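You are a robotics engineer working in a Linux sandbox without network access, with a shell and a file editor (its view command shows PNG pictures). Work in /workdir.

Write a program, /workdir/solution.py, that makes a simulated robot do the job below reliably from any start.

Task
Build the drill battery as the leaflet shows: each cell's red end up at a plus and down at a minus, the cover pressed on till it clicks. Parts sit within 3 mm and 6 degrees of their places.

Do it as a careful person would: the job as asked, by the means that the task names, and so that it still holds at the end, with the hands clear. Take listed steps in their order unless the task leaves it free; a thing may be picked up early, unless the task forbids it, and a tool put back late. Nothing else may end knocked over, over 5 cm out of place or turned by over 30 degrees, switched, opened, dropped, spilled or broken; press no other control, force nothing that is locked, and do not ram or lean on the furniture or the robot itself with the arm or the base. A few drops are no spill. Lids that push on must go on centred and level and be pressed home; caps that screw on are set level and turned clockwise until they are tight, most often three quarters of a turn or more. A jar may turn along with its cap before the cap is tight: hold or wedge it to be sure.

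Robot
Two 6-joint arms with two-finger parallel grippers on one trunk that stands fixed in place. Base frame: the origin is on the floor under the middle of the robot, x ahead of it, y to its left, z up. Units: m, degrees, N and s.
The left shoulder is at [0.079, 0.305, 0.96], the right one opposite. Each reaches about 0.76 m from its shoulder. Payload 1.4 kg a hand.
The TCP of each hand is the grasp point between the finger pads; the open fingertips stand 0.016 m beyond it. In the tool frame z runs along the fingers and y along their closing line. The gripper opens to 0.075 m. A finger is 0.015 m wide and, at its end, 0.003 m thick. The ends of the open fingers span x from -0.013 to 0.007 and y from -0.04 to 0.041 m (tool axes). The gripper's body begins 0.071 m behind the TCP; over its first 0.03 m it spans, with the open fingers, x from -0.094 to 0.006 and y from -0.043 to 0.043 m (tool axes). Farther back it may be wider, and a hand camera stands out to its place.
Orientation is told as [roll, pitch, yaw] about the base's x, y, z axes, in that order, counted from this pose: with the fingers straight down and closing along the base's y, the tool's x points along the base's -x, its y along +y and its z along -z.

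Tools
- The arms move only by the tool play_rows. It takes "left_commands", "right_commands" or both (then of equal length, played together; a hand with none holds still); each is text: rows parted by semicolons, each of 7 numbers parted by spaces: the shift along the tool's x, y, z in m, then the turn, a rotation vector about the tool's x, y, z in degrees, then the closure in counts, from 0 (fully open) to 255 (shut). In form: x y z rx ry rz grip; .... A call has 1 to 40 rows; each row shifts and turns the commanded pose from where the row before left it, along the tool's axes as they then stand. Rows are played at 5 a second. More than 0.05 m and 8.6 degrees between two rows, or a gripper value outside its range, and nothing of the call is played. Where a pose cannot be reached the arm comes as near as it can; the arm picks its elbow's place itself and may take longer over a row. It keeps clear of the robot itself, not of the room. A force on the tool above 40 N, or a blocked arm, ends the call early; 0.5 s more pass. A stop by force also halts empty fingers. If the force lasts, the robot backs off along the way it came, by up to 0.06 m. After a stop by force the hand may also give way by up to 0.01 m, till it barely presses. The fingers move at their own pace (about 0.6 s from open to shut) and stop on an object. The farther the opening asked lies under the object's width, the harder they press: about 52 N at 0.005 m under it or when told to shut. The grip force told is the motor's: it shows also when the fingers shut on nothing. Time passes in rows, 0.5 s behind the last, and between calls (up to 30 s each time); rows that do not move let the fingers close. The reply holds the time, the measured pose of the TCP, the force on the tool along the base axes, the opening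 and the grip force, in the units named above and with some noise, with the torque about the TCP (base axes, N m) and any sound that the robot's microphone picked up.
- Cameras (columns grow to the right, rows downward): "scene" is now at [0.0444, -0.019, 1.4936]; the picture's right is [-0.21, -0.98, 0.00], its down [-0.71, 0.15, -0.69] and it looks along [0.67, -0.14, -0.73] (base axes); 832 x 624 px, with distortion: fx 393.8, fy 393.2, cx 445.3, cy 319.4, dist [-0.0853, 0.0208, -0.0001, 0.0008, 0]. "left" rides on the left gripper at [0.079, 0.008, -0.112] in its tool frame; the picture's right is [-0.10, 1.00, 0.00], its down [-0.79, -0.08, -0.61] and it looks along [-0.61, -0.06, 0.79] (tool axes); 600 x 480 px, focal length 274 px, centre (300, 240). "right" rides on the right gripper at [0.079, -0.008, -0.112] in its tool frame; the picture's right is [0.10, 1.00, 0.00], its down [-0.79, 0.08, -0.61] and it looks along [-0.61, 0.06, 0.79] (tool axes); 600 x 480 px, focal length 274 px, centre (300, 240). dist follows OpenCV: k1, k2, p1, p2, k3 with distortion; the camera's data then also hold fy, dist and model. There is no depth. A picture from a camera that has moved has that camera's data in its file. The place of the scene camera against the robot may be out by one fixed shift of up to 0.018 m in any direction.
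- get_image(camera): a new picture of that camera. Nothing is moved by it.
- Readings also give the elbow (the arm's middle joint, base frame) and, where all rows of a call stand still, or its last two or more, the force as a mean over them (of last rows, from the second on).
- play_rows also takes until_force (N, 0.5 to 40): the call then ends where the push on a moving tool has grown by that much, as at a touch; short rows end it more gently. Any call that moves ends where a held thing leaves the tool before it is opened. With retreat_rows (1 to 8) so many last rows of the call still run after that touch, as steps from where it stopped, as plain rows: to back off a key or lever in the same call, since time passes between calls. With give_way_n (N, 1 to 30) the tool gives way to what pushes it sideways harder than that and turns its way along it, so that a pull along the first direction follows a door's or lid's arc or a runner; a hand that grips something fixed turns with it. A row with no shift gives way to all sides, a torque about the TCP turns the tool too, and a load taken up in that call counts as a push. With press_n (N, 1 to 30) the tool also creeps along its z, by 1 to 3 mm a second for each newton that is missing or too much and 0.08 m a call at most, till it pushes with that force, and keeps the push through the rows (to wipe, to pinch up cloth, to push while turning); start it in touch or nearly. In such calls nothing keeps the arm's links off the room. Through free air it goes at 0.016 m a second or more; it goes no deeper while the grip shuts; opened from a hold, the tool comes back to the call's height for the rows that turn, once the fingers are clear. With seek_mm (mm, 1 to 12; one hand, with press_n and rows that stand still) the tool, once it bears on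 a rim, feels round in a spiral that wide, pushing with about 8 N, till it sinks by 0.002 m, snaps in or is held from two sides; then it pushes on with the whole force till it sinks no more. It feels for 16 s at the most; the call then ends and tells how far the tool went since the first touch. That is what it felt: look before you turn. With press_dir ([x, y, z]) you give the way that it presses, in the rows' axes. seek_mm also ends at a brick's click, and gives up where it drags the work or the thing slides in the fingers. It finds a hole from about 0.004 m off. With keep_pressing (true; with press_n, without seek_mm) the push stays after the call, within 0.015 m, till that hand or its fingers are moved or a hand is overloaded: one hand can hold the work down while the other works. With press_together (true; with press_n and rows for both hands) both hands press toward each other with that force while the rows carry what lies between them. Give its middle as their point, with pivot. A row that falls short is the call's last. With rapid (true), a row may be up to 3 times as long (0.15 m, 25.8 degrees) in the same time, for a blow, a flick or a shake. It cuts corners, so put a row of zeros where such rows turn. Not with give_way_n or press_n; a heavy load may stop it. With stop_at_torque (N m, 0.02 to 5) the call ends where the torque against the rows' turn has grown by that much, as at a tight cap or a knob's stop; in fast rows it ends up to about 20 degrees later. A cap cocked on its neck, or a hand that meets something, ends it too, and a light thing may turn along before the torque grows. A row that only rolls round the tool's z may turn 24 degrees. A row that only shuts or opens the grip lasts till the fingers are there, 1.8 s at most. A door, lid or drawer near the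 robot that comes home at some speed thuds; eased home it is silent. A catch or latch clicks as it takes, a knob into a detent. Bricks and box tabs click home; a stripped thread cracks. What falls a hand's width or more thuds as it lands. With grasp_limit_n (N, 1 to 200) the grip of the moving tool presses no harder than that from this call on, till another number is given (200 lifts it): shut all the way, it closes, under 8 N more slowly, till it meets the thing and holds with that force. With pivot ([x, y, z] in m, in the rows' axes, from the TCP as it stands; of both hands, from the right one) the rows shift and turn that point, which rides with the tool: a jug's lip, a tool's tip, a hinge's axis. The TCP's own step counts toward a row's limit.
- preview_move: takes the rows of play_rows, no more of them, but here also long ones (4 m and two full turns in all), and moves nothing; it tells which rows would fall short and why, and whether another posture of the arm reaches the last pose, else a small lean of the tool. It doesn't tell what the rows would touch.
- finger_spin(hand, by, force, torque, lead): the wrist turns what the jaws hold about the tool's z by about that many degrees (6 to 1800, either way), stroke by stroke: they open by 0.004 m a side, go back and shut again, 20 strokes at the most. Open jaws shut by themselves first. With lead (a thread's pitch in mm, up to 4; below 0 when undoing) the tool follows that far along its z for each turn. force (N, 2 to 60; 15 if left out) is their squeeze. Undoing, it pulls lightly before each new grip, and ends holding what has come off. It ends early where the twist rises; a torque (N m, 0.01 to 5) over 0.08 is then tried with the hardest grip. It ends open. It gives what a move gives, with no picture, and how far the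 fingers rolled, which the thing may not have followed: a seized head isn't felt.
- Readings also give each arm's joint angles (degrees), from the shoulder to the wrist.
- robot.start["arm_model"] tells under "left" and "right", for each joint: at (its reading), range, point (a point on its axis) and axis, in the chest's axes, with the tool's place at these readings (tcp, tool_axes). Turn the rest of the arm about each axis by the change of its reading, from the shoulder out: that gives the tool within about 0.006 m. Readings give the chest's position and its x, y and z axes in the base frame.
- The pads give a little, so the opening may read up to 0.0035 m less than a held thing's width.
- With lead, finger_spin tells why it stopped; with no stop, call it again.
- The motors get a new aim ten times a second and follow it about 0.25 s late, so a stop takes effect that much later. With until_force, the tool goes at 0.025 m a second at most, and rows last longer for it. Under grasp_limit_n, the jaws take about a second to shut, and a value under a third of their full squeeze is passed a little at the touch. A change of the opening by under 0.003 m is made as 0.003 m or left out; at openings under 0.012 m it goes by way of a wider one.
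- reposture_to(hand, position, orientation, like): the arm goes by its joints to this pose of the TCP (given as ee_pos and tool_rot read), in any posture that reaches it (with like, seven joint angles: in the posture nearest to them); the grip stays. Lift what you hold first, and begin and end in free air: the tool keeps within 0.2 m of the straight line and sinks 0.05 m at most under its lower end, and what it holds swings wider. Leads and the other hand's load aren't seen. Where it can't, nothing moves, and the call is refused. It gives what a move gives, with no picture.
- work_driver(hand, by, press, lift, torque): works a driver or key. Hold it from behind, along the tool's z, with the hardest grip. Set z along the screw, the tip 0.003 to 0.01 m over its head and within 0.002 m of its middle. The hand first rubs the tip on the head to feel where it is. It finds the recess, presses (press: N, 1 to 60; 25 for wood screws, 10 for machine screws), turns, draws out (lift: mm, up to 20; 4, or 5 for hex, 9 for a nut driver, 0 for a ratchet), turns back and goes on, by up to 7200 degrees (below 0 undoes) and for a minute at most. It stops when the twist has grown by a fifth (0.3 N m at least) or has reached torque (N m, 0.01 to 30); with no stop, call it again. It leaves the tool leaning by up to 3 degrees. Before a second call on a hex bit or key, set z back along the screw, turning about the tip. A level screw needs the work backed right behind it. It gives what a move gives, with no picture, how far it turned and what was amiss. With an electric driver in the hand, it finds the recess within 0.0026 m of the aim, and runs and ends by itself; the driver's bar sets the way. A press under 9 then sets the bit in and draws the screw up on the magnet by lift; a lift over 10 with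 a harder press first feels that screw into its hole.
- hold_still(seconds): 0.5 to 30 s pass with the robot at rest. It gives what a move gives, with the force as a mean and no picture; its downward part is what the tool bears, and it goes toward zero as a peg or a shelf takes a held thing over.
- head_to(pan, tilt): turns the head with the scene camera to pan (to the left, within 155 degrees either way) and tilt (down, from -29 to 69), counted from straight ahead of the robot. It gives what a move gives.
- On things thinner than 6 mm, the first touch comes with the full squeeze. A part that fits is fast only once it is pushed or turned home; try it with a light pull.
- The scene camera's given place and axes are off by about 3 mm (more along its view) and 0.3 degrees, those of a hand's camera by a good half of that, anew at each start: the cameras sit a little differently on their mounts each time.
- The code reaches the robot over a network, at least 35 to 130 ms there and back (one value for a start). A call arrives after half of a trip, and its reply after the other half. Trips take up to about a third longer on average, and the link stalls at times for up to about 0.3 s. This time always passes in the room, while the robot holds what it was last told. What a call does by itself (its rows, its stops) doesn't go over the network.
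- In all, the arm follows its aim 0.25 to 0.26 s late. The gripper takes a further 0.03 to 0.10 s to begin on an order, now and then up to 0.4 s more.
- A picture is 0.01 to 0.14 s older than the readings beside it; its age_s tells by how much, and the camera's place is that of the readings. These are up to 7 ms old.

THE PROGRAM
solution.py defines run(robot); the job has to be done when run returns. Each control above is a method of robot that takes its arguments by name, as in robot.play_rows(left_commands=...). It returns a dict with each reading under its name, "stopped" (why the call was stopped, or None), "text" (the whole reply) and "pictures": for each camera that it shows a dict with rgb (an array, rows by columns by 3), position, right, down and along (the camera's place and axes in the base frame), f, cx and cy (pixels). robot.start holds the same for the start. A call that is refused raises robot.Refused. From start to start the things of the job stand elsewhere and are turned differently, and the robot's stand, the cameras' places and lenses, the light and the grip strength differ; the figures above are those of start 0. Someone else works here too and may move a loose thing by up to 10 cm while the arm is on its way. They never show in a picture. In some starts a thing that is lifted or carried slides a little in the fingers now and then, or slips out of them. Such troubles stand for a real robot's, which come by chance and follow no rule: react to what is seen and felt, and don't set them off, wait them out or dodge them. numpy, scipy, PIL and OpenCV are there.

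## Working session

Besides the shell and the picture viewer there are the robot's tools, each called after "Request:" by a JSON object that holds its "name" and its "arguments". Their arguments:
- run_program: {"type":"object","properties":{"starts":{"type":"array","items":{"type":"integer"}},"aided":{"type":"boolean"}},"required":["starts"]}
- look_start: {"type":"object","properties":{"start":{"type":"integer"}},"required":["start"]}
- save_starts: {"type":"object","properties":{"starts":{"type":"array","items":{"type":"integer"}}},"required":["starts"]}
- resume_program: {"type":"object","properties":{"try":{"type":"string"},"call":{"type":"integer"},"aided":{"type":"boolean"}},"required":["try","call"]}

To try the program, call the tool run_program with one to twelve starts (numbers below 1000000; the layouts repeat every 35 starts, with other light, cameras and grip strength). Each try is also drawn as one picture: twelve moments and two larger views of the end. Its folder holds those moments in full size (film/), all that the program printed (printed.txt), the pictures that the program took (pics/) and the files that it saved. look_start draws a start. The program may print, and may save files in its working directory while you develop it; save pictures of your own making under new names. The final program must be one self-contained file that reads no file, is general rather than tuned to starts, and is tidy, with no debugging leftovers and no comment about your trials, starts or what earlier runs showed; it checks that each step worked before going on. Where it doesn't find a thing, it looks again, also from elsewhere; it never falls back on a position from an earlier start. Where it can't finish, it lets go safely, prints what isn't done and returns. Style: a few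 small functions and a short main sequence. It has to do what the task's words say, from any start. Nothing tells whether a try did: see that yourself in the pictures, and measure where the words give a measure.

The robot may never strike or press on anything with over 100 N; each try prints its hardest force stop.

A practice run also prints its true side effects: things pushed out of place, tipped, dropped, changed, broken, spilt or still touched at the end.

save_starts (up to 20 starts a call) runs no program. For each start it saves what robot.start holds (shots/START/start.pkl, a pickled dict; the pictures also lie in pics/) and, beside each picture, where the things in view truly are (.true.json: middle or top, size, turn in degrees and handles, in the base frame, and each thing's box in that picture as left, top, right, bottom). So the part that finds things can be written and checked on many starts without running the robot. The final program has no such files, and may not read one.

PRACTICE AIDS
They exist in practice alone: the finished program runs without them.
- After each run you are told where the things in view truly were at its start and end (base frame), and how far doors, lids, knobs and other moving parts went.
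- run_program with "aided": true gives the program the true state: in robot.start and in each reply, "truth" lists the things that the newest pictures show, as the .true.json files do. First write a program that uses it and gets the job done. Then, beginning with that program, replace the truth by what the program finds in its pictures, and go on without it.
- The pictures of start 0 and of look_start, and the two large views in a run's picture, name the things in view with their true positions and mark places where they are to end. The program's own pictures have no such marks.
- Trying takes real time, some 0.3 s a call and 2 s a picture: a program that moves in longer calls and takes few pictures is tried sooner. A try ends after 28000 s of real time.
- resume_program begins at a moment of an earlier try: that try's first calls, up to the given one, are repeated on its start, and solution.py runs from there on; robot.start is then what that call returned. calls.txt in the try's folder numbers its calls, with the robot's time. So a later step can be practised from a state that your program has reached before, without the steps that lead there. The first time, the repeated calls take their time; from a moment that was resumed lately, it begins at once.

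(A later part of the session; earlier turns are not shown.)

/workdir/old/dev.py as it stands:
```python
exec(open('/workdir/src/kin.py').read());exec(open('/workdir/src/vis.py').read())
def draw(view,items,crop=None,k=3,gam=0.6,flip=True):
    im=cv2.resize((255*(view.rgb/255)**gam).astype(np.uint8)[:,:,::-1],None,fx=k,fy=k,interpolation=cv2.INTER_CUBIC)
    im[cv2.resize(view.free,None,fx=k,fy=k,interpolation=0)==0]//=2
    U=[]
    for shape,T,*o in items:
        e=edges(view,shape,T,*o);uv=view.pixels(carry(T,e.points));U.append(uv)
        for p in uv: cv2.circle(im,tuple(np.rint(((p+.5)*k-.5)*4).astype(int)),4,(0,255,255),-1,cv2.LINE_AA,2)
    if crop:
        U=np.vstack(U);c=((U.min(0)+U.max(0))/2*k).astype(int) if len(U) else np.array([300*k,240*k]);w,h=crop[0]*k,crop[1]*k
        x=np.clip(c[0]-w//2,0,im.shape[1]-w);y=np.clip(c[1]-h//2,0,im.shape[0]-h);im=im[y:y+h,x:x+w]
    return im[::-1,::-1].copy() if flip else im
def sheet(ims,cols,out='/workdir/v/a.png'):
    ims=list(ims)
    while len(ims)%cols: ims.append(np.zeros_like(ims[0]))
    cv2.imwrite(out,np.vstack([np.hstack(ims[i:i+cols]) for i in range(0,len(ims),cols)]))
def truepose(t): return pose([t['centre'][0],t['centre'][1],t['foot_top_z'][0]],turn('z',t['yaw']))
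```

```bash
cd /workdir && cat parts/g_job.py
```

```text
# ---------------------------------------------------------------- the job

Fitting = namedtuple("Fitting", "gates weights")
CELL_FITTING = Fitting((0.07, 0.049, 0.0295, 0.016), np.array([1000, 1000, 350, 25, 25, 2]))
FITTINGS = {
    BOARD.name: Fitting((0.045, 0.022, 0.012, -0.002), np.array([1000, 1000, 350, 20, 40, 68])),
    COVER.name: Fitting((0.09, 0.044, 0.031, 0.012, 0.0), np.array([800, 800, 300, 30, 40, 55])),
}
BOARD_SEAT, COVER_SEAT = shift(z=FLOOR + CELL_LENGTH), shift(z=LEDGE)
LOOSE = (0.02, 0.02, 0.02, 0.1, 0.1, 0.1)
HEAD_POSES = [(0, 56), (-15, 52), (15, 52), (0, 64)]
GRASP_WEIGHTS = np.array([500, 700, 500, 25, 25, 25])


def seat_of(pocket):
    return shift(pocket.x / 1000, pocket.y / 1000, FLOOR)


def unknown(solids, T):
    return [solid._replace(colour=UNKNOWN) for solid in placed(solids, T)]


class Job:
    def __init__(self, robot):
        self.robot = robot
        self.arms = [Arm(robot, side) for side in ("left", "right")]
        self.case, self.board, self.cover = Thing(CASE), Thing(BOARD), Thing(COVER)
        self.things, self.head_poses = [], cycle(HEAD_POSES)

    def solids(self, *left_out):
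        return [PLATFORM] + [solid for thing in self.things if thing not in left_out for solid in thing.hull(thing.pose)]

    def loose(self, *kinds):
        return [thing for thing in self.things if thing.kind in kinds]

    def busy(self):
        return [arm for arm in self.arms if arm.load]

    # ------------------------------------------------------------ moving

    def travel(self, arm, goal):
        """Swings the arm to joint angles, arching as high as it takes to clear everything."""
        count = int(np.abs((goal - arm.q) * [1.5, 1.5, 1.5, 1, 1, 1]).max() / 5) + 3
        share = (1 - np.cos(np.linspace(0, np.pi, count + 1)[1:, None])) / 2
        for arch in (0, 3, 6, 10, 15, 22, 30):
            path = arm.q + share * (goal - arm.q) - arch * np.sin(np.pi * share) ** 0.6 * [0, 1, 0, -0.7, 0, 0]
            path = path.clip(LOWEST - 2, HIGHEST + 2)
            gaps = clearance(arm.tool(np.vstack([arm.q, path])), arm.width, self.solids(), arm.cargo())
            if gaps.min() > min(0.02, gaps[0] - 0.002, gaps[-1] - 0.002):
                break
        note("travel", arm.side, "arch", arch, "gap %.3f" % gaps.min(), goal.round())  #DBG
        arm.follow(path, doubt=0.04)

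    def park(self, arms):
        for arm in arms:
            if np.abs(arm.q - PARKED).max() > 8:
                self.travel(arm, PARKED)

    def go(self, arm, goal):
        self.park([other for other in self.arms if other is not arm])
        self.travel(arm, arm.joints(goal))

    # ------------------------------------------------------------ looking

    def survey(self):
        """Charts the bench with the head, from one side after another till no part is missing."""
        self.park(self.arms)
        wanted = Counter(kind.name for kind in [CASE, BOARD, COVER] + 5 * list(CELLS))
        wanted -= Counter([kind.name for kind, _ in self.case.parts] + [arm.load.kind.name for arm in self.arms if arm.load])
        charts = []
        for pan, tilt in islice(self.head_poses, len(HEAD_POSES)):
            self.robot.head_to(pan=pan, tilt=tilt)
            view = View(self.robot.get_image(camera="scene")["pictures"]["scene"])
            for arm in self.arms:
                view = view.without(arm.tool(), arm.cargo())
            things = chart(view, [part for part in (self.case, self.board, self.cover) if wanted[part.kind.name]])
            charts.append(((wanted - Counter(thing.kind.name for thing in things)).total(), things))
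            note("survey", charts[-1][0], [(t.kind.name[-6:], (t.pose[:2, 3] * 1000).round().tolist()) for t in things])  #DBG
            if not charts[-1][0]:
                break
        self.things = min(charts, key=lambda entry: entry[0])[1]
        if wanted[CASE.name] and self.case not in self.things:
            raise Setback("the case is not found")

    def sight(self, arm, view, thing, span=24):
        """Finds a thing that stands on the bench in the hand's picture, and renews its pose."""
        round_ = thing.kind in CELLS
        shape, prior = thing.shape() + [SOCKET] * round_, inv(view.pose) @ thing.pose
        view = view.without(view.pose @ inv(arm.eye()), fingers(arm.width) + [PALM] + arm.cargo())
        guesses = [prior] if round_ or span < 20 else prior @ turn("z", np.array([-6, -3, 0, 3, 6]))
        rough = match(view, shape, guesses, span, 2 if round_ else 3)
        if not round_ and (not rough or rough[0].score < 0.62):
            places = [thing.pose[:2, 3] + (x, y) for x, y in product((-0.025, 0, 0.025), repeat=2)]
            found = spot(view, shape, thing.pose[2, 3], places, yaw_of(thing.pose) + np.arange(-20, 21, 10), 50, 6)
            note("wide", rough and rough[0].score, found.score, mm(inv(thing.pose) @ found.pose))  #DBG
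            prior = inv(view.pose) @ found.pose
            rough = match(view, shape, [prior], 8, 3)
        if not rough:
            raise Setback("the %s is out of sight" % thing.kind.name)
        slack = (0.02, 0.02, 0.02, 0.005, 0.005, 0.001) if round_ else LOOSE
        fit = refine(view, shape, rough[0].pose, prior, slack, gap=0.001 if round_ else 0.002)
        keep("sight", thing, arm, np.packbits(view.free), fit, rough[0], prior)  #DBG
        note("sight", thing.kind.name[-6:], "%.2f %.2f" % (rough[0].score, fit.score), mm(inv(thing.pose) @ view.pose @ fit.pose))  #DBG
        if fit.score < 0.3 or rough[0].score < 0.5:
            raise Setback("the %s is not where it was" % thing.kind.name)
        sway = 0.05 if round_ else 0.015
        known, across = (thing.pose, 1) if thing.charted is None else (thing.charted, 0.005)
        spread = [across, across, 0.004 if round_ else 0.001, sway, sway, 9 if round_ else 8 * across]
        arm.sightings.append((arm.q, fit.pose, level(known, BENCH + (0.003 if thing is self.case else 0.002 * round_)), spread))
        arm.calibrate()
        thing.pose = arm.tool() @ arm.eye() @ fit.pose
        if round_:
            top = carry(thing.pose, [(0, 0, 0.038)])[0]
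            thing.pose = shift(*top) @ turn("z", yaw_of(thing.pose)) @ shift(z=-0.038)

    def in_hand(self, arm, view, give=0.0004):
        """Finds the held thing in the hand's picture; returns its pose in the camera's frame.

        A cell's distance shows but faintly, so it is let change by about give only.
        """
        thing, prior = arm.load, inv(arm.eye()) @ arm.held
        round_ = thing.kind in CELLS
        view = view.without(arm.tool(), [] if round_ else fingers(arm.width) + [PALM])
        rough = match(view, thing.shape(), [prior], 20, 2 if round_ else 3)[0]
        slack = (give, 0.01, 0.01, 0.01, 0.01, 0.001) if round_ else LOOSE
        others = [] if thing is self.case else placed(self.case.shape(), inv(view.pose) @ self.case.pose)
        fit = refine(view, thing.shape(), rough.pose, prior, slack, others, 0.001 if round_ else 0.002)
        keep("held", thing, arm, np.packbits(view.free), fit, rough, prior)  #DBG
        note("held", thing.kind.name[-6:], "%.2f %.2f" % (rough.score, fit.score), mm(inv(prior) @ fit.pose))  #DBG
        if fit.score < 0.15 or rough.score < 0.4:
            raise Setback("the %s is not seen in the hand" % thing.kind.name)
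        arm.held = arm.eye() @ fit.pose
        return fit.pose

    def take_aim(self, arm):
        """Finds the held part and the case in one picture."""
        view = arm.look()
        found = self.in_hand(arm, view)
        if arm.load.kind in CELLS:
            arm.centrings.append(found @ [0, 0, 0.038, 1])
        self.sight(arm, view, self.case, 18)
        arm.held = arm.eye() @ found

    def get_bearings(self, arm):
        """Looks at the case and at one more part, to learn how far the arm's readings are off."""
        parts = sorted(self.loose(BOARD, COVER), key=lambda part: apart(part.pose, arm.tool(PARKED)))
        for thing in parts[:1] + [self.case]:
            tools = shift(*thing.pose[:2, 3], BENCH + 0.125) @ turn("z", SPINS)[:, None] @ turn("y", -TILTS) @ DOWN
            cost = stance_cost(arm, tools, 0.02, WIDEST, self.solids()) + (TILTS / 35) ** 2
            if np.isfinite(cost.min()):
                self.go(arm, tools[np.unravel_index(cost.argmin(), cost.shape)])
                self.sight(arm, arm.look(), thing, span=60)
        note("errors", arm.side, arm.errors * np.repeat([1, 1000], 6))  #DBG

    # ------------------------------------------------------------ handling

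    def take(self, thing, plan):
        """Picks a thing up."""
        arm = plan.arm
        if not arm:
            raise Setback("the %s is out of reach" % thing.kind.name)
        note("== take", thing.kind.name, arm.side, "cost %.1f" % plan.cost, plan.grip, "tilt %.0f" % (180 - lean_of(plan.grasp)), mm(plan.start), mm(plan.goal))  #DBG
        if not arm.sightings:
            self.get_bearings(arm)
        if thing.kind in CELLS:
            thing.pose = plan.start
        arm.set_opening(plan.grip.opening)
        self.go(arm, shift(z=LIFT) @ thing.pose @ plan.grasp)
        self.sight(arm, arm.look(), thing, span=40)
        arm.glide(shift(z=0.028) @ thing.pose @ plan.grasp)
        self.sight(arm, arm.look(), thing)
        arm.glide(thing.pose @ plan.grasp, 0.008)
        note("reach", mm(inv(thing.pose @ plan.grasp) @ arm.tool()))  #DBG
        if (arm.tool() - thing.pose @ plan.grasp)[2, 3] > 0.01:
            raise Setback("the fingers do not get down to the %s" % thing.kind.name)
        arm.settle(thing.pose @ plan.grasp, np.eye(4), GRASP_WEIGHTS, 1.5)
        held = inv(arm.tool()) @ thing.pose
        note("grasp", mm(inv(plan.grasp) @ inv(held)))  #DBG
        arm.grip(0)
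        note("width", arm.width)  #DBG
        thing.charted = None
        if abs(arm.width - plan.grip.width) > 0.004:
            arm.grip(plan.grip.opening)
            raise Setback("the fingers missed the %s" % thing.kind.name)
        arm.load, arm.held = thing, held
        self.things.remove(thing)
        arm.rise(LIFT)
        self.in_hand(arm, arm.look(), give=0.01)
        return arm

    def best_goal(self, arm, goals, rise):
        """The goal that the arm reaches best with its load, or None."""
        cost = stance_cost(arm, goals @ inv(arm.held), rise, arm.width + 0.01, self.solids(), slack=2)
        return goals[cost.argmin()] if np.isfinite(cost.min()) else None

    def release(self, arm):
        arm.load.pose, arm.load = arm.tool() @ arm.held, None
        arm.grip(arm.width + 0.011)
        arm.rise(0.04)

    def set_down(self, arm, goal):
        self.go(arm, shift(z=LIFT) @ goal @ inv(arm.held))
        self.in_hand(arm, arm.look())
        arm.glide(shift(z=0.012) @ goal @ inv(arm.held))
        arm.settle(shift(z=0.012) @ goal, arm.held, GRASP_WEIGHTS * 0.7, 1.5)
        arm.glide(shift(z=-0.005) @ goal @ inv(arm.held), 0.004, doubt=0)
        note("set down", mm(inv(goal) @ arm.tool() @ arm.held))  #DBG
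        self.things.append(arm.load)
        self.release(arm)

    def lower(self, arm, seat):
        """Lowers the held part onto its seat gate by gate; where it catches, goes back a gate and aims anew."""
        gates, weights = FITTINGS.get(arm.load.kind.name, CELL_FITTING)
        gate, fix = 0, np.eye(4)

        def miss(height):
            return inv(self.case.pose @ seat @ shift(z=height)) @ arm.tool() @ arm.held @ fix

        self.go(arm, self.case.pose @ seat @ shift(z=gates[0]) @ inv(arm.held))
        self.take_aim(arm)
        for _ in range(len(gates) + 12):
            gate += 1
            goal = self.case.pose @ seat @ shift(z=gates[gate]) @ inv(arm.held @ fix)
            last = gate == len(gates) - 1
            arm.glide(goal, 0.004 if last else 0.008, doubt=0 if last else 0.008)
            note("gate", gate, mm(miss(0)), arm.reply[arm.side + "_contact_force"])  #DBG
            keep("gate", gate, arm, seat, miss(0))  #DBG
            if gate and miss(gates[gate])[2, 3] > 0.006:
                if last and arm.load.kind in CELLS:
                    self.take_aim(arm)
                    high, ray = miss(MOUTH - FLOOR)[2, 3], unit((inv(arm.held) @ arm.eye())[:3, 3])
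                    fix = fix @ shift(*-ray * high / max(ray[2], 0.5) * (abs(high) < 0.004))
                note("BLOCKED", mm(miss(0)), mm(fix))  #DBG
                gate -= 2
            elif last:
                return
            else:
                for look in range(3):
                    self.take_aim(arm)
                    note("aim", mm(miss(0)))  #DBG
                    tolerance = (1.0 if gate == len(gates) - 2 else 1.5) * (1 + 0.3 * look)
                    if not arm.settle(self.case.pose @ seat @ shift(z=gates[gate]), arm.held @ fix, weights, tolerance):
                        break
        raise Setback("the %s does not go in" % arm.load.kind.name)

    def press_home(self, arm):
        """Bears down on the middle of the held cover, harder each time, till it clicks."""
        for force in (16, 24, 31, 36):
            with suppress(Setback):
                arm.push(carry(arm.held, [(0, 0, 0.02)])[0], force)
            note("push", force, mm(inv(self.case.pose @ COVER_SEAT) @ arm.tool() @ arm.held), arm.reply[arm.side + "_contact_force"], arm.reply[arm.side + "_wrist_torque"])  #DBG
            if "snap" in arm.heard or "click" in arm.heard:
                return
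        raise Setback("the cover does not click")

    def inspect(self, arm, kind, seat):
        """Checks that a part just let go sits in its place."""
        view, without = arm.look(), self.case.shape()
        self.case.parts.append((kind, seat))
        with suppress(Setback):
            self.sight(arm, view, self.case, 18)
        view, case = view.without(arm.tool(), fingers(arm.width) + [PALM]), inv(arm.tool() @ arm.eye()) @ self.case.pose
        points = carry(seat, corners([rod(0, 0, (30, 43), 22)] if kind in CELLS else kind.hull))
        shapes = [self.case.shape(), without, without + placed(kind.shape, seat @ shift(z=0.012))]
        scores = [likeness(view, shape, case, points) for shape in shapes]
        note("inspect", kind.name[-6:], np.round(scores, 2))  #DBG
        if np.argmax(scores):
            self.case.parts.pop()
            raise Setback("the %s does not sit in its place" % kind.name)

    def mat_spots(self, kind):
        """Poses in which a part would stand firmly on the mat."""
        mat = self.loose(MAT)[0]
        if kind in CELLS:
            spots = mat.pose @ shift(*np.array(list(product(np.arange(-2, 3) * 0.028, np.arange(-4, 5) * 0.027))).T, 0.003)
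            room = np.min([distance(spots[:, :3, 3], solid) for solid in self.solids()], 0)
            return spots[room > 0.035]
        places = shift(*np.array(list(product((-0.04, -0.018, 0.005), np.arange(-2, 3) * 0.03))).T, 0.003)
        spots = (mat.pose @ places[:, None] @ turn("z", SPINS)).reshape(-1, 4, 4)
        return spots[self.on_mat(spots)]

    def on_mat(self, poses):
        feet = carry(inv(self.loose(MAT)[0].pose) @ poses, list(product((-0.055, 0.055), (-0.015, 0.015), [0])))
        return (np.abs(feet[..., :2]) < (0.075, 0.13)).all((-1, -2))

    def put_aside(self, arm):
        """Stands a held cell on the mat, and any other part where it was taken from."""
        kind = arm.load.kind
        goal = self.best_goal(arm, spun(kind, self.mat_spots(kind) if kind in CELLS else arm.load.pose), LIFT)
        self.set_down(arm, arm.load.pose if goal is None else goal)

    def fetch(self, kind, goals, rise):
        """Picks up the part of the kind that is best brought to one of the goals, by way of the mat if need be."""
        options = [(cheapest(plan_transfers(self.arms, kind, thing.pose, goals, rise, self.solids(thing))), thing)
                   for thing in self.loose(kind)]
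        if not options:
            raise Setback("no %s is found" % kind.name)
        plan, thing = min(options, key=lambda option: option[0].cost)
        if kind in CELLS and plan.cost > 3.3:
            spots, solids = self.mat_spots(kind), self.solids(thing)
            there = plan_transfers(self.arms, kind, thing.pose, spun(kind, spots), LIFT, solids)
            there = [cheapest(there[n:n + len(SPINS)]) for n in range(0, len(there), len(SPINS))]
            on = [cheapest(plan_transfers(self.arms, kind, spot, goals, rise, solids)) for spot in spots]
            best = np.argmin(0.5 * costs(there) + costs(on))
            if 0.5 * there[best].cost + on[best].cost < plan.cost:
                self.set_down(self.take(thing, there[best]), there[best].goal)
                plan = on[best]
        return self.take(thing, plan)

    # ------------------------------------------------------------ the steps

    def place_case(self):
        """Stands the case on the mat where the hands can best fit all the parts."""
        case = self.case
        for arm in self.busy():
            self.put_aside(arm)
        spots = np.vstack([[case.pose], self.mat_spots(CASE)])
        moves = plan_transfers(self.arms, CASE, case.pose, spots, LIFT, self.solids(case))
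        cost = np.r_[1.5 * (not self.on_mat(case.pose)), 1 + 0.5 * costs(moves[1:])]
        for part in self.loose(BOARD, COVER):
            fitting, solids = FITTINGS[part.kind.name], self.solids(part, case, *self.loose(*CELLS))
            seats = spots @ (BOARD_SEAT if part is self.board else COVER_SEAT)
            cost += costs(plan_transfers(self.arms, part.kind, part.pose, seats, fitting.gates[0], solids)).clip(0, 20)
        places, index = np.unique(spots[:, :3, 3] + [0, 0, 0.02], axis=0, return_inverse=True)
        for cell in self.loose(*CELLS):
            plans = plan_transfers(self.arms, cell.kind, cell.pose, spun(cell.kind, shift(*places.T)), 0.05, [])
            cost += 0.3 * costs(plans).reshape(len(places), -1).min(1).clip(0, 5)[index]
        if cost.argmin():
            plan = moves[cost.argmin()]
            self.set_down(self.take(case, plan), plan.goal)
            self.survey()

    def fit(self, kind, seat):
        """Fetches a part of the kind and seats it in the case."""
        gates = FITTINGS.get(kind.name, CELL_FITTING).gates
        goals, rise = spun(kind, self.case.pose @ seat @ shift(z=gates[-1])), gates[0] - gates[-1]
        arm = self.busy()[0] if self.busy() else self.fetch(kind, goals, rise)
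        goal = self.best_goal(arm, spun(kind, self.case.pose @ seat @ shift(z=gates[-1])), rise)
        if goal is None:
            raise Setback("the %s cannot be brought to its place in this grip" % kind.name)
        seat = seat @ turn("z", yaw_of(inv(self.case.pose @ seat) @ goal))
        arm.heard, self.case.charted = "", None
        self.lower(arm, seat)
        if kind is COVER:
            self.press_home(arm)
        self.release(arm)
        self.inspect(arm, kind, seat)

    def recover(self, regrip):
        """Backs the hands off and charts the bench anew; with regrip, also puts down what they hold."""
        for arm in self.arms:
            if arm.load and arm.width < 0.003:
                arm.load = None
            if np.abs(arm.q - PARKED).max() > 8:
                arm.shunned.append(arm.q)
                arm.rise(max(0, BENCH + 0.13 - arm.tool()[2, 3]))
        self.survey()
        for arm in self.busy() * regrip:
            self.put_aside(arm)

    def attempt(self, step, *arguments):
        for count in range(8):
            try:
                if count:
                    self.recover(regrip=count % 2 == 0)
                return step(*arguments)
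            except Setback as setback:
                note("SETBACK", setback)  #DBG
                trouble = setback
        raise trouble


def run(robot):
    job = Job(robot)
    job.attempt(job.survey)
    job.attempt(job.place_case)
    for pocket in ROWS[0] + ROWS[1]:
        job.attempt(job.fit, PLUS_CELL if pocket.plus else MINUS_CELL, seat_of(pocket))
    job.attempt(job.fit, BOARD, BOARD_SEAT)
    job.attempt(job.fit, COVER, COVER_SEAT)
    job.park(job.arms)
```

```bash
cd /workdir && ls runs | tail -30 && ls && cat dev.py && cat t34.py
```

```text
008_start9
009_start11
009_start13
009_start14
009_start15
009_start17
009_start18
009_start19
010_start8
011_start8
012_start3
012_start8
013_start8
014_start18
014_start2
014_start5
014_start8
015_start17
016_start0
016_start1
016_start10
016_start11
016_start13
016_start17
016_start18
016_start3
016_start4
016_start6
016_start7
016_start9
build.py
cal.py
cal2.py
cal3.py
cal4.py
cal5.py
cal6.py
dev.py
kin0.py
mlog.py
mont.py
old
parts
pics
runs
shots
solution.py
src
start0
stats.py
t1.py
t10.py
t11.py
t12.py
t13.py
t14.py
t15.py
t16.py
t17.py
t18.py
t19.py
t2.py
t20.py
t21.py
t22.py
t23.py
t24.py
t25.py
t26.py
t27.py
t28.py
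t29.py
t3.py
t30.py
t31.py
t32.py
t33.py
t34.py
t4.py
t5.py
t6.py
t7.py
t8.py
t9.py
truths.py
v
x_cam.py
x_pulse.py
x_survey.py
import pickle,sys,glob,os,json,time
for _f in sorted(glob.glob('/workdir/parts/[a-y]_*.py')): exec(compile(open(_f).read(),_f,'exec'))
np.set_printoptions(precision=4,suppress=True,linewidth=170)
def draw(view,items,crop=None,k=3,gam=0.6,flip=True,gap=0.002):
    im=cv2.resize((255*(view.rgb/255)**gam).astype(np.uint8)[:,:,::-1],None,fx=k,fy=k,interpolation=cv2.INTER_CUBIC)
    m=cv2.resize(view.free,None,fx=k,fy=k,interpolation=0)==0
    im[m]=im[m]*[1,.7,.7]
    U=[]
    for shape,T,*o in items:
        e=visible_edges(view,shape,T,o[0] if o else (),gap);uv=view.pixels(carry(T,e.points));U.append(uv)
        for p in uv: cv2.circle(im,tuple(np.rint(((p+.5)*k-.5)*4).astype(int)),3 if k>1 else 1,(0,255,255),-1,cv2.LINE_AA,2)
    if crop:
        U=np.vstack(U) if U else [];c=((U.min(0)+U.max(0))/2*k).astype(int) if len(U) else np.array([300*k,240*k],int);w,h=int(crop[0]*k),int(crop[1]*k)
        x=np.clip(c[0]-w//2,0,im.shape[1]-w);y=np.clip(c[1]-h//2,0,im.shape[0]-h);im=im[y:y+h,x:x+w]
    return im[::-1,::-1].copy() if flip else im
def label(im,t): cv2.putText(im,str(t),(4,16),0,0.5,(0,255,255),1,cv2.LINE_AA);return im
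def sheet(ims,cols,out='/workdir/v/a.png'):
    ims=list(ims)
    while len(ims)%cols: ims.append(np.zeros_like(ims[0]))
    cv2.imwrite(out,np.vstack([np.hstack(ims[i:i+cols]) for i in range(0,len(ims),cols)]))
def truepose(t): return shift(t['centre'][0],t['centre'][1],t['foot_top_z'][0])@turn('z',t['yaw'] if t['name']!='battery cell' else 0)
def readpose(r,side): return pose(r[side+'_ee_pos'],Rotation.from_euler('xyz',r[side+'_tool_rot'],degrees=True))@DOWN
def mm(T): t=twist(T);return np.r_[t[:3]*1000,np.degrees(t[3:])].round(1)
def load(d):
    L=pickle.load(open(d+'/log.pkl','rb'))
    for l in L:
        if l[0]=='pic': l[2]['rgb']=cv2.imdecode(l[2]['rgb'],1)
    return L
def surveys(): return sorted(glob.glob('/workdir/runs/008_*')+glob.glob('/workdir/runs/009_*'),key=lambda d:int(d.split('start')[1]))
class FakeRobot:
    def __init__(s,k=0): s.start=pickle.load(open(f'/workdir/shots/{k}/start.pkl','rb'))
KINDS={k.name:k for k in (CASE,BOARD,COVER,MAT,LEAFLET,PLUS_CELL,MINUS_CELL)}
def tilt_of(p): return round(float(np.degrees(np.arccos(-p.grasp[2,2]))*np.sign(-p.grasp[2,0] or 1)*-1))
def note(*a): pass
def keep(*a): pass
def trace(*a): pass
def fits(L,tags=('sight','held')):
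    out=[];pic=None
    for l in L:
        if l[0]=='pic': pic=l
        if l[0] in tags:
            out.append(dict(tag=l[0],thing=l[1],arm=l[2],free=l[3],fit=Fit(*l[4]),rough=Fit(*l[5]),prior=l[6],call=l[-1],pic=pic[2],truth=pic[3]))
    return out
def view_of(f):
    v=View(f['pic']);v.free=np.unpackbits(f['free']).reshape(v.free.shape);return v
def thing_of(f):
    t=Thing(KINDS[f['thing']['kind']],f['thing']['pose']);t.parts=[(KINDS[k],s) for k,s in f['thing']['parts']];return t
from dev import *
np.set_printoptions(precision=2,suppress=True,linewidth=220)
n=np.arange(100);ATT=turn('z',137.5*n)@turn('y',np.degrees(np.arccos(1-(n+0.5)/50)))
def general(view,shape,prior,span,others):
    rough=match(view,shape,prior@CENTRE@ATT@inv(CENTRE),span,2)[:5]
    F=[refine(view,shape,r.pose,r.pose,(0.02,0.02,0.02,0.3,0.3,0.001),others,0.001,(6,6,4,3,2,2)) for r in rough]
    return max(F,key=lambda f:f.score),rough[0].score
if __name__=='__main__':
  ims=[]
  for r in sys.argv[1:]:
    F=fits(load(r))
    for i,f in enumerate(F):
        if 'cell' not in f['thing']['kind']: continue
        v=view_of(f);c=carry(f['thing']['pose'] if f['tag']=='sight' else v.pose@f['fit'].pose,[(0,0,.0215)])[0]
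        tr=min([t for t in f['truth'] if t['name'].endswith('cell')]+[dict(centre=[9,9,9],tilt=0)],key=lambda t:norm(np.array(t['centre'])-c))
        odd=5<tr['tilt']<175
        if not odd and i%5: continue
        kind=KINDS[f['thing']['kind']]
        g=F[i+1] if i+1<len(F) and F[i+1]['call']==f['call'] else None
        others=placed(thing_of(g).shape(),g['fit'].pose) if g else []
        sh=kind.shape+[SOCKET]*(f['tag']=='sight')
        a=refine(v,sh,f['rough'].pose,f['prior'],(0.02,0.02,0.02,0.005,0.005,0.001),others,0.001)
        t=time.time();b,rs=general(v,kind.shape,f['prior'],40 if f['tag']=='sight' else 12,others);t=time.time()-t
        up=inv(f['prior'])@b.pose;lean=lean_of(up)
        print(r[9:],f['call'],f['tag'],kind.name.split()[-1],'ODD' if odd else '   ','true %3d'%(tr['tilt'] if kind is PLUS_CELL else 180-tr['tilt']),'tight %.2f %.2f'%(f['rough'].score,a.score),'general %.2f %.2f lean %5.1f'%(rs,b.score,lean),mm(inv(a.pose@CENTRE)@b.pose@CENTRE)[:3],'%.1fs'%t)
        if odd and len(ims)<12 and (i%2==0 or f['call']<112): ims.append(label(draw(v,[(kind.shape,b.pose)],(106,106),3,gap=0.001),f['call']))
  sheet(ims,4)
```

View /workdir/start0/pics/000_scene.png

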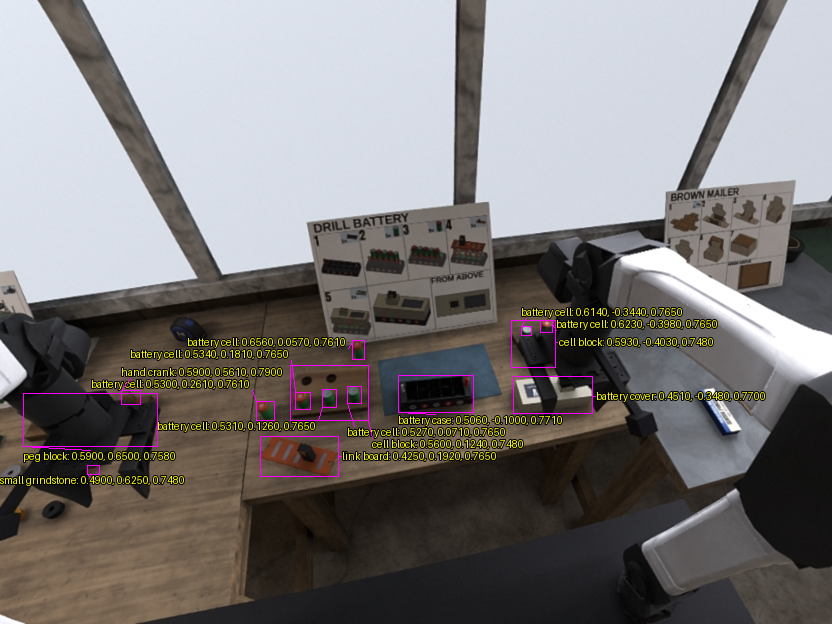

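```bash
cd /workdir && for f in t28 t29 t30 t31 t32 t33; do echo "## $f"; cat $f.py; done; echo; cat t24.py t25.py t26.py t27.py t9.py
```

```text
## t28
from dev import *
np.set_printoptions(precision=2,suppress=True,linewidth=220)
def samples(r,side):
    L=pickle.load(open(r+'/log.pkl','rb'));s=1 if side=='left' else -1
    E=[l for l in L if l[0] in('play','follow','settle','gate') and (l[1]==side or (l[0]=='gate' and l[2]['side']==side))]
    D=np.eye(4);out=[]
    for i,l in enumerate(E):
        if l[0]=='play':
            q,aim=l[2],l[3]
            if i+1<len(E) and E[i+1][0]!='follow' and np.abs(aim-q).max()<0.3 and 0: pass
        if l[0]=='follow':
            nxt=[m for m in E[i+1:i+12] if m[0] in('follow','settle')]
            learned=bool(nxt) and np.abs(nxt[0][2]-l[2]).max()>0
            excess=(l[4]-q)*l[6]
            true=D@forward(s,aim)
            contact=(i+1<len(E) and E[i+1][0]=='gate' and (E[i+1][1]>=3 or norm((forward(s,q)-forward(s,l[4]))[:3,3])>0.006))
            out.append(dict(call=l[-1],q=q,true=true,way=l[5],slid=l[6]&(not contact),excess=excess,s=s))
            if learned: D=true@inv(forward(s,aim-0.45*excess))
    return out
def gravity(s,q):
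    T=forward(s,q);W=T@inv(WRIST_TO_TCP);a2,a3,a4=np.radians([q[1],q[1]+q[2]-90,q[1]+q[2]+q[3]-180])
    e=0.264*np.sin(a2);f=0.245*np.cos(a3)+0.06*np.sin(a3);h=-0.074*np.sin(a4)-0.08*np.sin(a4)*np.sin(np.radians(q[4]))
    return np.array([0,e+0.7*f+0.4*h,0.7*f+0.4*h,h,0,0])
if __name__=='__main__':
    ALL={}
    for r in sys.argv[1:]:
        for side in('left','right'):
            S=samples(r,side)
            if len(S)<40: continue
            ALL[r,side]=S
            way=np.array([x['way'] for x in S]);slid=np.array([x['slid'] for x in S]);q=np.array([x['q'] for x in S]);T=np.array([x['true'] for x in S]);s=S[0]['s']
            g=np.array([gravity(s,x) for x in q]);g0=g-g.mean(0)
            def res(p,useD,useg):
                lead=inverse(s,untwist(p[:6]*useD)@T)-q
                return ((lead-p[6:12]-way*p[12:18]-useg*(g0*p[18:24]+way*g0*p[24:30]))*slid)
            o=[]
            for useD,useg in((0,0),(1,0),(0,1),(1,1)):
                p=least_squares(lambda p:np.r_[res(p,useD,useg).ravel(),1e-2*p],np.zeros(30),loss='soft_l1',f_scale=0.3).x
                R=res(p,useD,useg);o.append(np.array([1.48*np.median(np.abs(R[slid[:,j],j])) for j in(1,2,3)]))
                if (useD,useg)==(0,1): p1=p
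            cur=np.array([1.48*np.median(np.abs(np.array([x['excess'][j] for x in S if x['slid'][j]]))) for j in(1,2,3)])
            print(r[9:].ljust(8),side[0],'cur',cur,*o,'bias',p1[7:10],'drag',p1[13:16],'bg',p1[19:22].round(1),'dg',p1[25:28].round(1),'D',(p[:6]*[1e3,1e3,1e3,57,57,57]).round(0))
## t29
from t28 import *
rows=[]
for n,r in enumerate(sys.argv[1:]):
    for side in('left','right'):
        S=samples(r,side);pq=None
        for x in S:
            if pq is not None: rows.append(dict(x,run=2*n+(side=='left'),lead=inverse(x['s'],x['true'])-x['q'],step=x['q']-pq,g=gravity(x['s'],x['q'])))
            pq=x['q']
pickle.dump(rows,open('v/leads.pkl','wb'))
## t30
from dev import *
np.set_printoptions(precision=2,suppress=True,linewidth=220)
rows=pickle.load(open('v/leads.pkl','rb'))
A={k:np.array([x[k] for x in rows]) for k in('q','way','slid','lead','step','g','run','call')}
def rob(X,y):
    w=np.ones(len(y))
    for _ in range(15):
        p=np.linalg.lstsq(X*w[:,None],y*w,rcond=None)[0];r=y-X@p;s=1.48*np.median(np.abs(r));w=1/np.sqrt(1+(r/(2*s))**2)
    return p,r,s
img=np.full((900,1500,3),255,np.uint8)
for j in range(6):
    m=A['slid'][:,j];w=A['way'][m,j];y=A['lead'][m,j];q=A['q'][m];g=A['g'][m];st=np.abs(A['step'][m,j]);run=A['run'][m]
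    one=np.ones(len(y));R=(run[:,None]==np.unique(run)).astype(float)
    gj=g[:,j] if j in(1,2,3) else 0*one
    sets={'const':np.c_[one,w],'load':np.c_[one,w,gj,w*gj],'+small':np.c_[one,w,gj,w*gj,w*np.exp(-st/1.5),w*(st>8)],'+runbias':np.c_[w,gj,w*gj,w*np.exp(-st/1.5),w*(st>8),R],'+rundrag':np.c_[gj,w*gj,w*np.exp(-st/1.5),w*(st>8),R,R*w[:,None]]}
    for k,X in sets.items():
        p,r,s=rob(X,y);print('J',j+1,len(y),k.ljust(9),'%.2f'%s,p[:6] if k!='+rundrag' else (p[4:4+R.shape[1]].std().round(2),p[4+R.shape[1]:].std().round(2)))
    same=(run[1:]==run[:-1]);print('   autocorr',np.corrcoef(r[1:][same].clip(-1,1),r[:-1][same].clip(-1,1))[0,1].round(2))
    if j in(1,2,3):
        for qq,rr,ww in zip(q[:,j],r,w): cv2.circle(img,(int((qq-q[:,j].min())/np.ptp(q[:,j])*1499),int((j-1)*300+150-rr*100)),2,(0,0,255) if ww>0 else (255,0,0),-1)
        label(img[(j-1)*300:],'J%d %.0f..%.0f'%(j+1,q[:,j].min(),q[:,j].max()))
cv2.imwrite('v/a.png',img)
## t31
from dev import *
np.set_printoptions(precision=2,suppress=True,linewidth=200)
for r in sys.argv[1:]:
    L=pickle.load(open(r+'/log.pkl','rb'))
    last={};D={'left':[],'right':[]};way={'left':np.zeros(6),'right':np.zeros(6)}
    for l in L:
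        if l[0]=='follow': way[l[1]]=np.where(l[5]!=0,l[5],way[l[1]])
        if l[0]=='play': last[l[1]]=(l[2],l[-1])
        if l[0]=='pic' and l[1] in last and last[l[1]][1]==l[-1]-1:
            s=1 if l[1]=='left' else -1
            D[l[1]].append((forward(s,last[l[1]][0]+way[l[1]]*BACKLASH),camera_pose(l[2])))
    for s in D:
        if len(D[s])<20: continue
        T,C=(np.array(c) for c in zip(*D[s]));M=inv(T[0])@C[0]
        f=lambda p:(twist(inv(shift(*p[:3])@T@M@untwist(p[3:]))@C)*[1e3,1e3,1e3,57,57,57])
        p=least_squares(lambda p:f(p).ravel(),np.zeros(9),loss='soft_l1',f_scale=0.2).x
        print(r[9:],s,'base',p[:3]*1e3,'mount',(M@untwist(p[3:]))[:3,3]*1e3,'rms',f(p).std(0),'max',np.abs(f(p)).max(0))
## t32
from dev import *
np.set_printoptions(precision=2,suppress=True,linewidth=220)
rows=pickle.load(open('v/leads.pkl','rb'))
A={k:np.array([x[k] for x in rows]) for k in('q','way','slid','lead','step','g','run','call','s')}
drag=np.array([0.58,1.1,1.1,1.33,1.1,0.93])+np.outer(np.sin(np.radians(A['q'][:,1])),[0,.9,0,0,0,0])
R=A['lead']-A['way']*drag
for r in np.unique(A['run']):
    m=A['run']==r
    for j in range(6): R[m,j]-=np.median(R[m&A['slid'][:,j],j])
sd=lambda x:1.48*np.median(np.abs(x-np.median(x)))
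for j in(1,2,3,4):
    I=np.flatnonzero(A['slid'][:,j]);a,b=I[:-1],I[1:];d=np.abs(A['q'][a]-A['q'][b])[:,:4].max(1)
    for name,m in(('near same',(d<8)&(A['way'][a,j]==A['way'][b,j])),('near opp',(d<8)&(A['way'][a,j]!=A['way'][b,j])),('far',d>=8)):
        m&=A['run'][a]==A['run'][b];x,y=R[a[m],j].clip(-1,1),R[b[m],j].clip(-1,1)
        print('J',j+1,name,m.sum(),'corr %.2f sd %.2f diff sd %.2f'%(np.corrcoef(x,y)[0,1],sd(y),sd(y-x)))
m=A['slid'][:,1:4].all(1)&(A['way'][:,1:4]==[1,1,-1]).all(1)
print(m.sum(),np.corrcoef(R[m,1:4].clip(-1,1).T))
E=[]
for q,r,s in zip(A['q'][m],R[m],A['s'][m]):
    r=r*[0,1,1,1,0,0];d=(forward(s,q-r)-forward(s,q))[:3,3]*1000;E.append((np.hypot(*d[:2])*np.sign(d[0]),d[2]))
E=np.array(E);print(sd(E[:,0]),sd(E[:,1]),np.median(E,0))
## t33
from dev import *
import random
np.set_printoptions(precision=2,suppress=True,linewidth=220)
FLIP=shift(z=CELL_LENGTH)@turn('x',180)
def variant(k):
    if k==0: return cell_shape(True),cell_shape(False)
    if k==1: s=[rod(0,0,(1.4,41.4),22.3,GREEN),rod(0,0,(34.8,41),22.6,RED),rod(0,0,(42.8,42.9),19.7,RED),rod(0,0,(42.9,43),8,SILVER),rod(0,0,(0,0.1),19.6,SILVER)]
    if k==2: s=[rod(0,0,(1.4,41.4),22.3,GREEN),rod(0,0,(34.8,41),22.6,RED),rod(0,0,(41.4,42.9),19.7,RED),rod(0,0,(42.9,43),8,SILVER),rod(0,0,(0,1.4),19.6,SILVER)]
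    if k==3: s=[rod(0,0,(1.4,34.8),22.3,GREEN),rod(0,0,(34.8,41.4),22.6,RED),rod(0,0,(41.4,42.9),19.7,RED),rod(0,0,(42.9,43),8,SILVER),rod(0,0,(0,0.1),19.6,SILVER)]
    if k==4: s=[rod(0,0,(1.4,34.8),22.3,GREEN),rod(0,0,(34.8,41.4),22.6,RED),rod(0,0,(42.8,42.9),19.7,RED),rod(0,0,(42.9,43),8,SILVER),rod(0,0,(0,0.1),19.6,SILVER)]
    return s,placed(s,FLIP)
if __name__=='__main__':
  R={}
  for r in sys.argv[1:]:
    F=fits(load(r))
    for i,f in enumerate(F):
        if 'cell' not in f['thing']['kind'] or i%3: continue
        up='end up' in f['thing']['kind'];v=view_of(f)
        g=F[i+1] if i+1<len(F) and F[i+1]['call']==f['call'] else None
        others=placed(thing_of(g).shape(),g['fit'].pose) if g else []
        for k in range(5):
            sh=variant(k)[not up]+[SOCKET]*(f['tag']=='sight')
            a=refine(v,sh,f['fit'].pose,f['fit'].pose,(0.01,0.01,0.01,0.005,0.005,0.001),others,0.001)
            if k==0: b=a
            R.setdefault((f['tag'],up,k),[]).append((a.score,1000*(norm(a.pose[:3,3])-norm(b.pose[:3,3]))))
  for k in sorted(R):
    A=np.array(R[k]);print(k,len(A),'score',np.percentile(A[:,0],[0,5,25,50,90]),'depth vs old',np.percentile(A[:,1],[5,50,95]))

from dev import *
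import re
np.set_printoptions(precision=1,suppress=True,linewidth=220,formatter={'float':lambda x:'%5.1f'%x})
for r in sys.argv[1:]:
    L=pickle.load(open(r+'/log.pkl','rb'))
    seen=set();pw={'left':np.zeros(6),'right':np.zeros(6)}
    for i,l in enumerate(L):
        if l[0]=='settle': miss=l[3]
        if l[0]=='held': kind=l[1]['kind']
        if l[0]=='play': q=l[2]
        if l[0]=='follow':
            fol=l;before=pw[l[1]].copy();pw[l[1]]=np.where(l[5]!=0,l[5],pw[l[1]])
        if l[0]=='gate' and l[1]==3 and 'cell' in kind:
            key=tuple(l[3][:2,3].round(3));first=key not in seen;seen.add(key)
            if not first: continue
            a=l[2];s=1 if a['side']=='left' else -1
            T=forward(s,a['q']);want=fol[4]-fol[3]
            rev=''.join('.' if w==0 else 'R' if w*b<0 else '=' for w,b in zip(fol[5],before))
            print(r[5:].ljust(12),l[-1],a['side'][0],'OK ' if l[4][2,3]<0.022 else 'BLK',miss[:3],'tilt %2.0f'%(180-lean_of(T)),rev,want,'q',a['q'][1:5],'end',mm(l[4])[:3])
from dev import *
np.set_printoptions(precision=2,suppress=True,linewidth=220)
R=[[] for _ in range(6)]
for r in sys.argv[1:]:
    L=pickle.load(open(r+'/log.pkl','rb'))
    pw={'left':np.zeros(6),'right':np.zeros(6)};lastpic=-5;prev=None
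    for l in L:
        if l[0]=='pic': lastpic=l[-1]
        if l[0]=='play': q=l[2]
        if l[0]=='follow':
            before=pw[l[1]].copy();pw[l[1]]=np.where(l[5]!=0,l[5],pw[l[1]])
            want=l[4]-l[3];got=q-l[3]
            if lastpic==l[-1]-1 or np.abs(want).max()>6: continue
            for j in range(6):
                if l[5][j]: R[j].append((abs(want[j]),got[j]*np.sign(want[j]),l[5][j]*before[j],l[5][j]))
for j in range(6):
    A=np.array(R[j]);print('J',j+1)
    for lo,hi in((0.1,0.25),(0.25,0.47),(0.47,0.6),(0.6,1),(1,6)):
        for sg in (1,-1):
            B=A[(A[:,0]>=lo)&(A[:,0]<hi)&(A[:,3]==sg)]
            if len(B)>5: print('  want %.2f dir %2d n %3d'%(B[:,0].mean(),sg,len(B)),'got pct',np.percentile(B[:,1],[5,20,35,50,65,80,95]),'stuck %.2f'%np.mean(B[:,1]<0.07))
import pickle,sys
L=pickle.load(open(sys.argv[1]+'/log.pkl','rb'));a,b=map(int,sys.argv[2:4]);names=sys.argv[4].split(',')
prev={}
for l in L:
    if l[0]=='pic' and a<=l[-1]<=b and l[3]:
        s=[(t['name'][-5:],[round(1000*x) for x in t['centre']],t['yaw'],t['tilt']) for t in l[3] if any(n in t['name'] for n in names) and not(t['name'].endswith('cell') and t['tilt'] in(0,180) and t['centre'][2]<0.7685 and 'all' not in names)]
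        print(l[-1],l[1],s)
from dev import *
ims=[]
for a in sys.argv[1:]:
    if a.startswith('runs'): L=load(a);continue
    c,*xy=a.split(',');l=[l for l in L if l[0]=='pic' and l[-1]==int(c)][0];v=View(l[2])
    im=(255*(v.rgb/255)**0.7).astype(np.uint8)[:,:,::-1]
    if l[1]=='scene':
        u,w=v.pixels(carry(inv(v.pose),[(int(xy[0])/1e3,int(xy[1])/1e3,0.76)]))[0].astype(int)
        im=cv2.resize(im[w-40:w+40,u-53:u+53],(426,320),interpolation=cv2.INTER_CUBIC)
    else: im=cv2.resize(im[80:400,87:513][::-1,::-1],(426,320))
    ims.append(label(im.copy(),a))
sheet(ims,3)
from dev import *
# t9.py RUN:call ... ; draws logged fits
ims=[];Ls={}
for a in sys.argv[1:]:
    if a.startswith('runs'): r=a;Ls.setdefault(r,fits(load(r)));continue
    c=int(a);G=[f for f in Ls[r] if f['call']==c];v=view_of(G[0])
    items=[(thing_of(f).shape(),f['fit'].pose) for f in G]
    ims.append(label(draw(v,items[:1] if os.environ.get('ONE') else items,(210,200) if os.environ.get('ONE') else (320,240),3 if os.environ.get('ONE') else 2),c))
sheet(ims,2)
```

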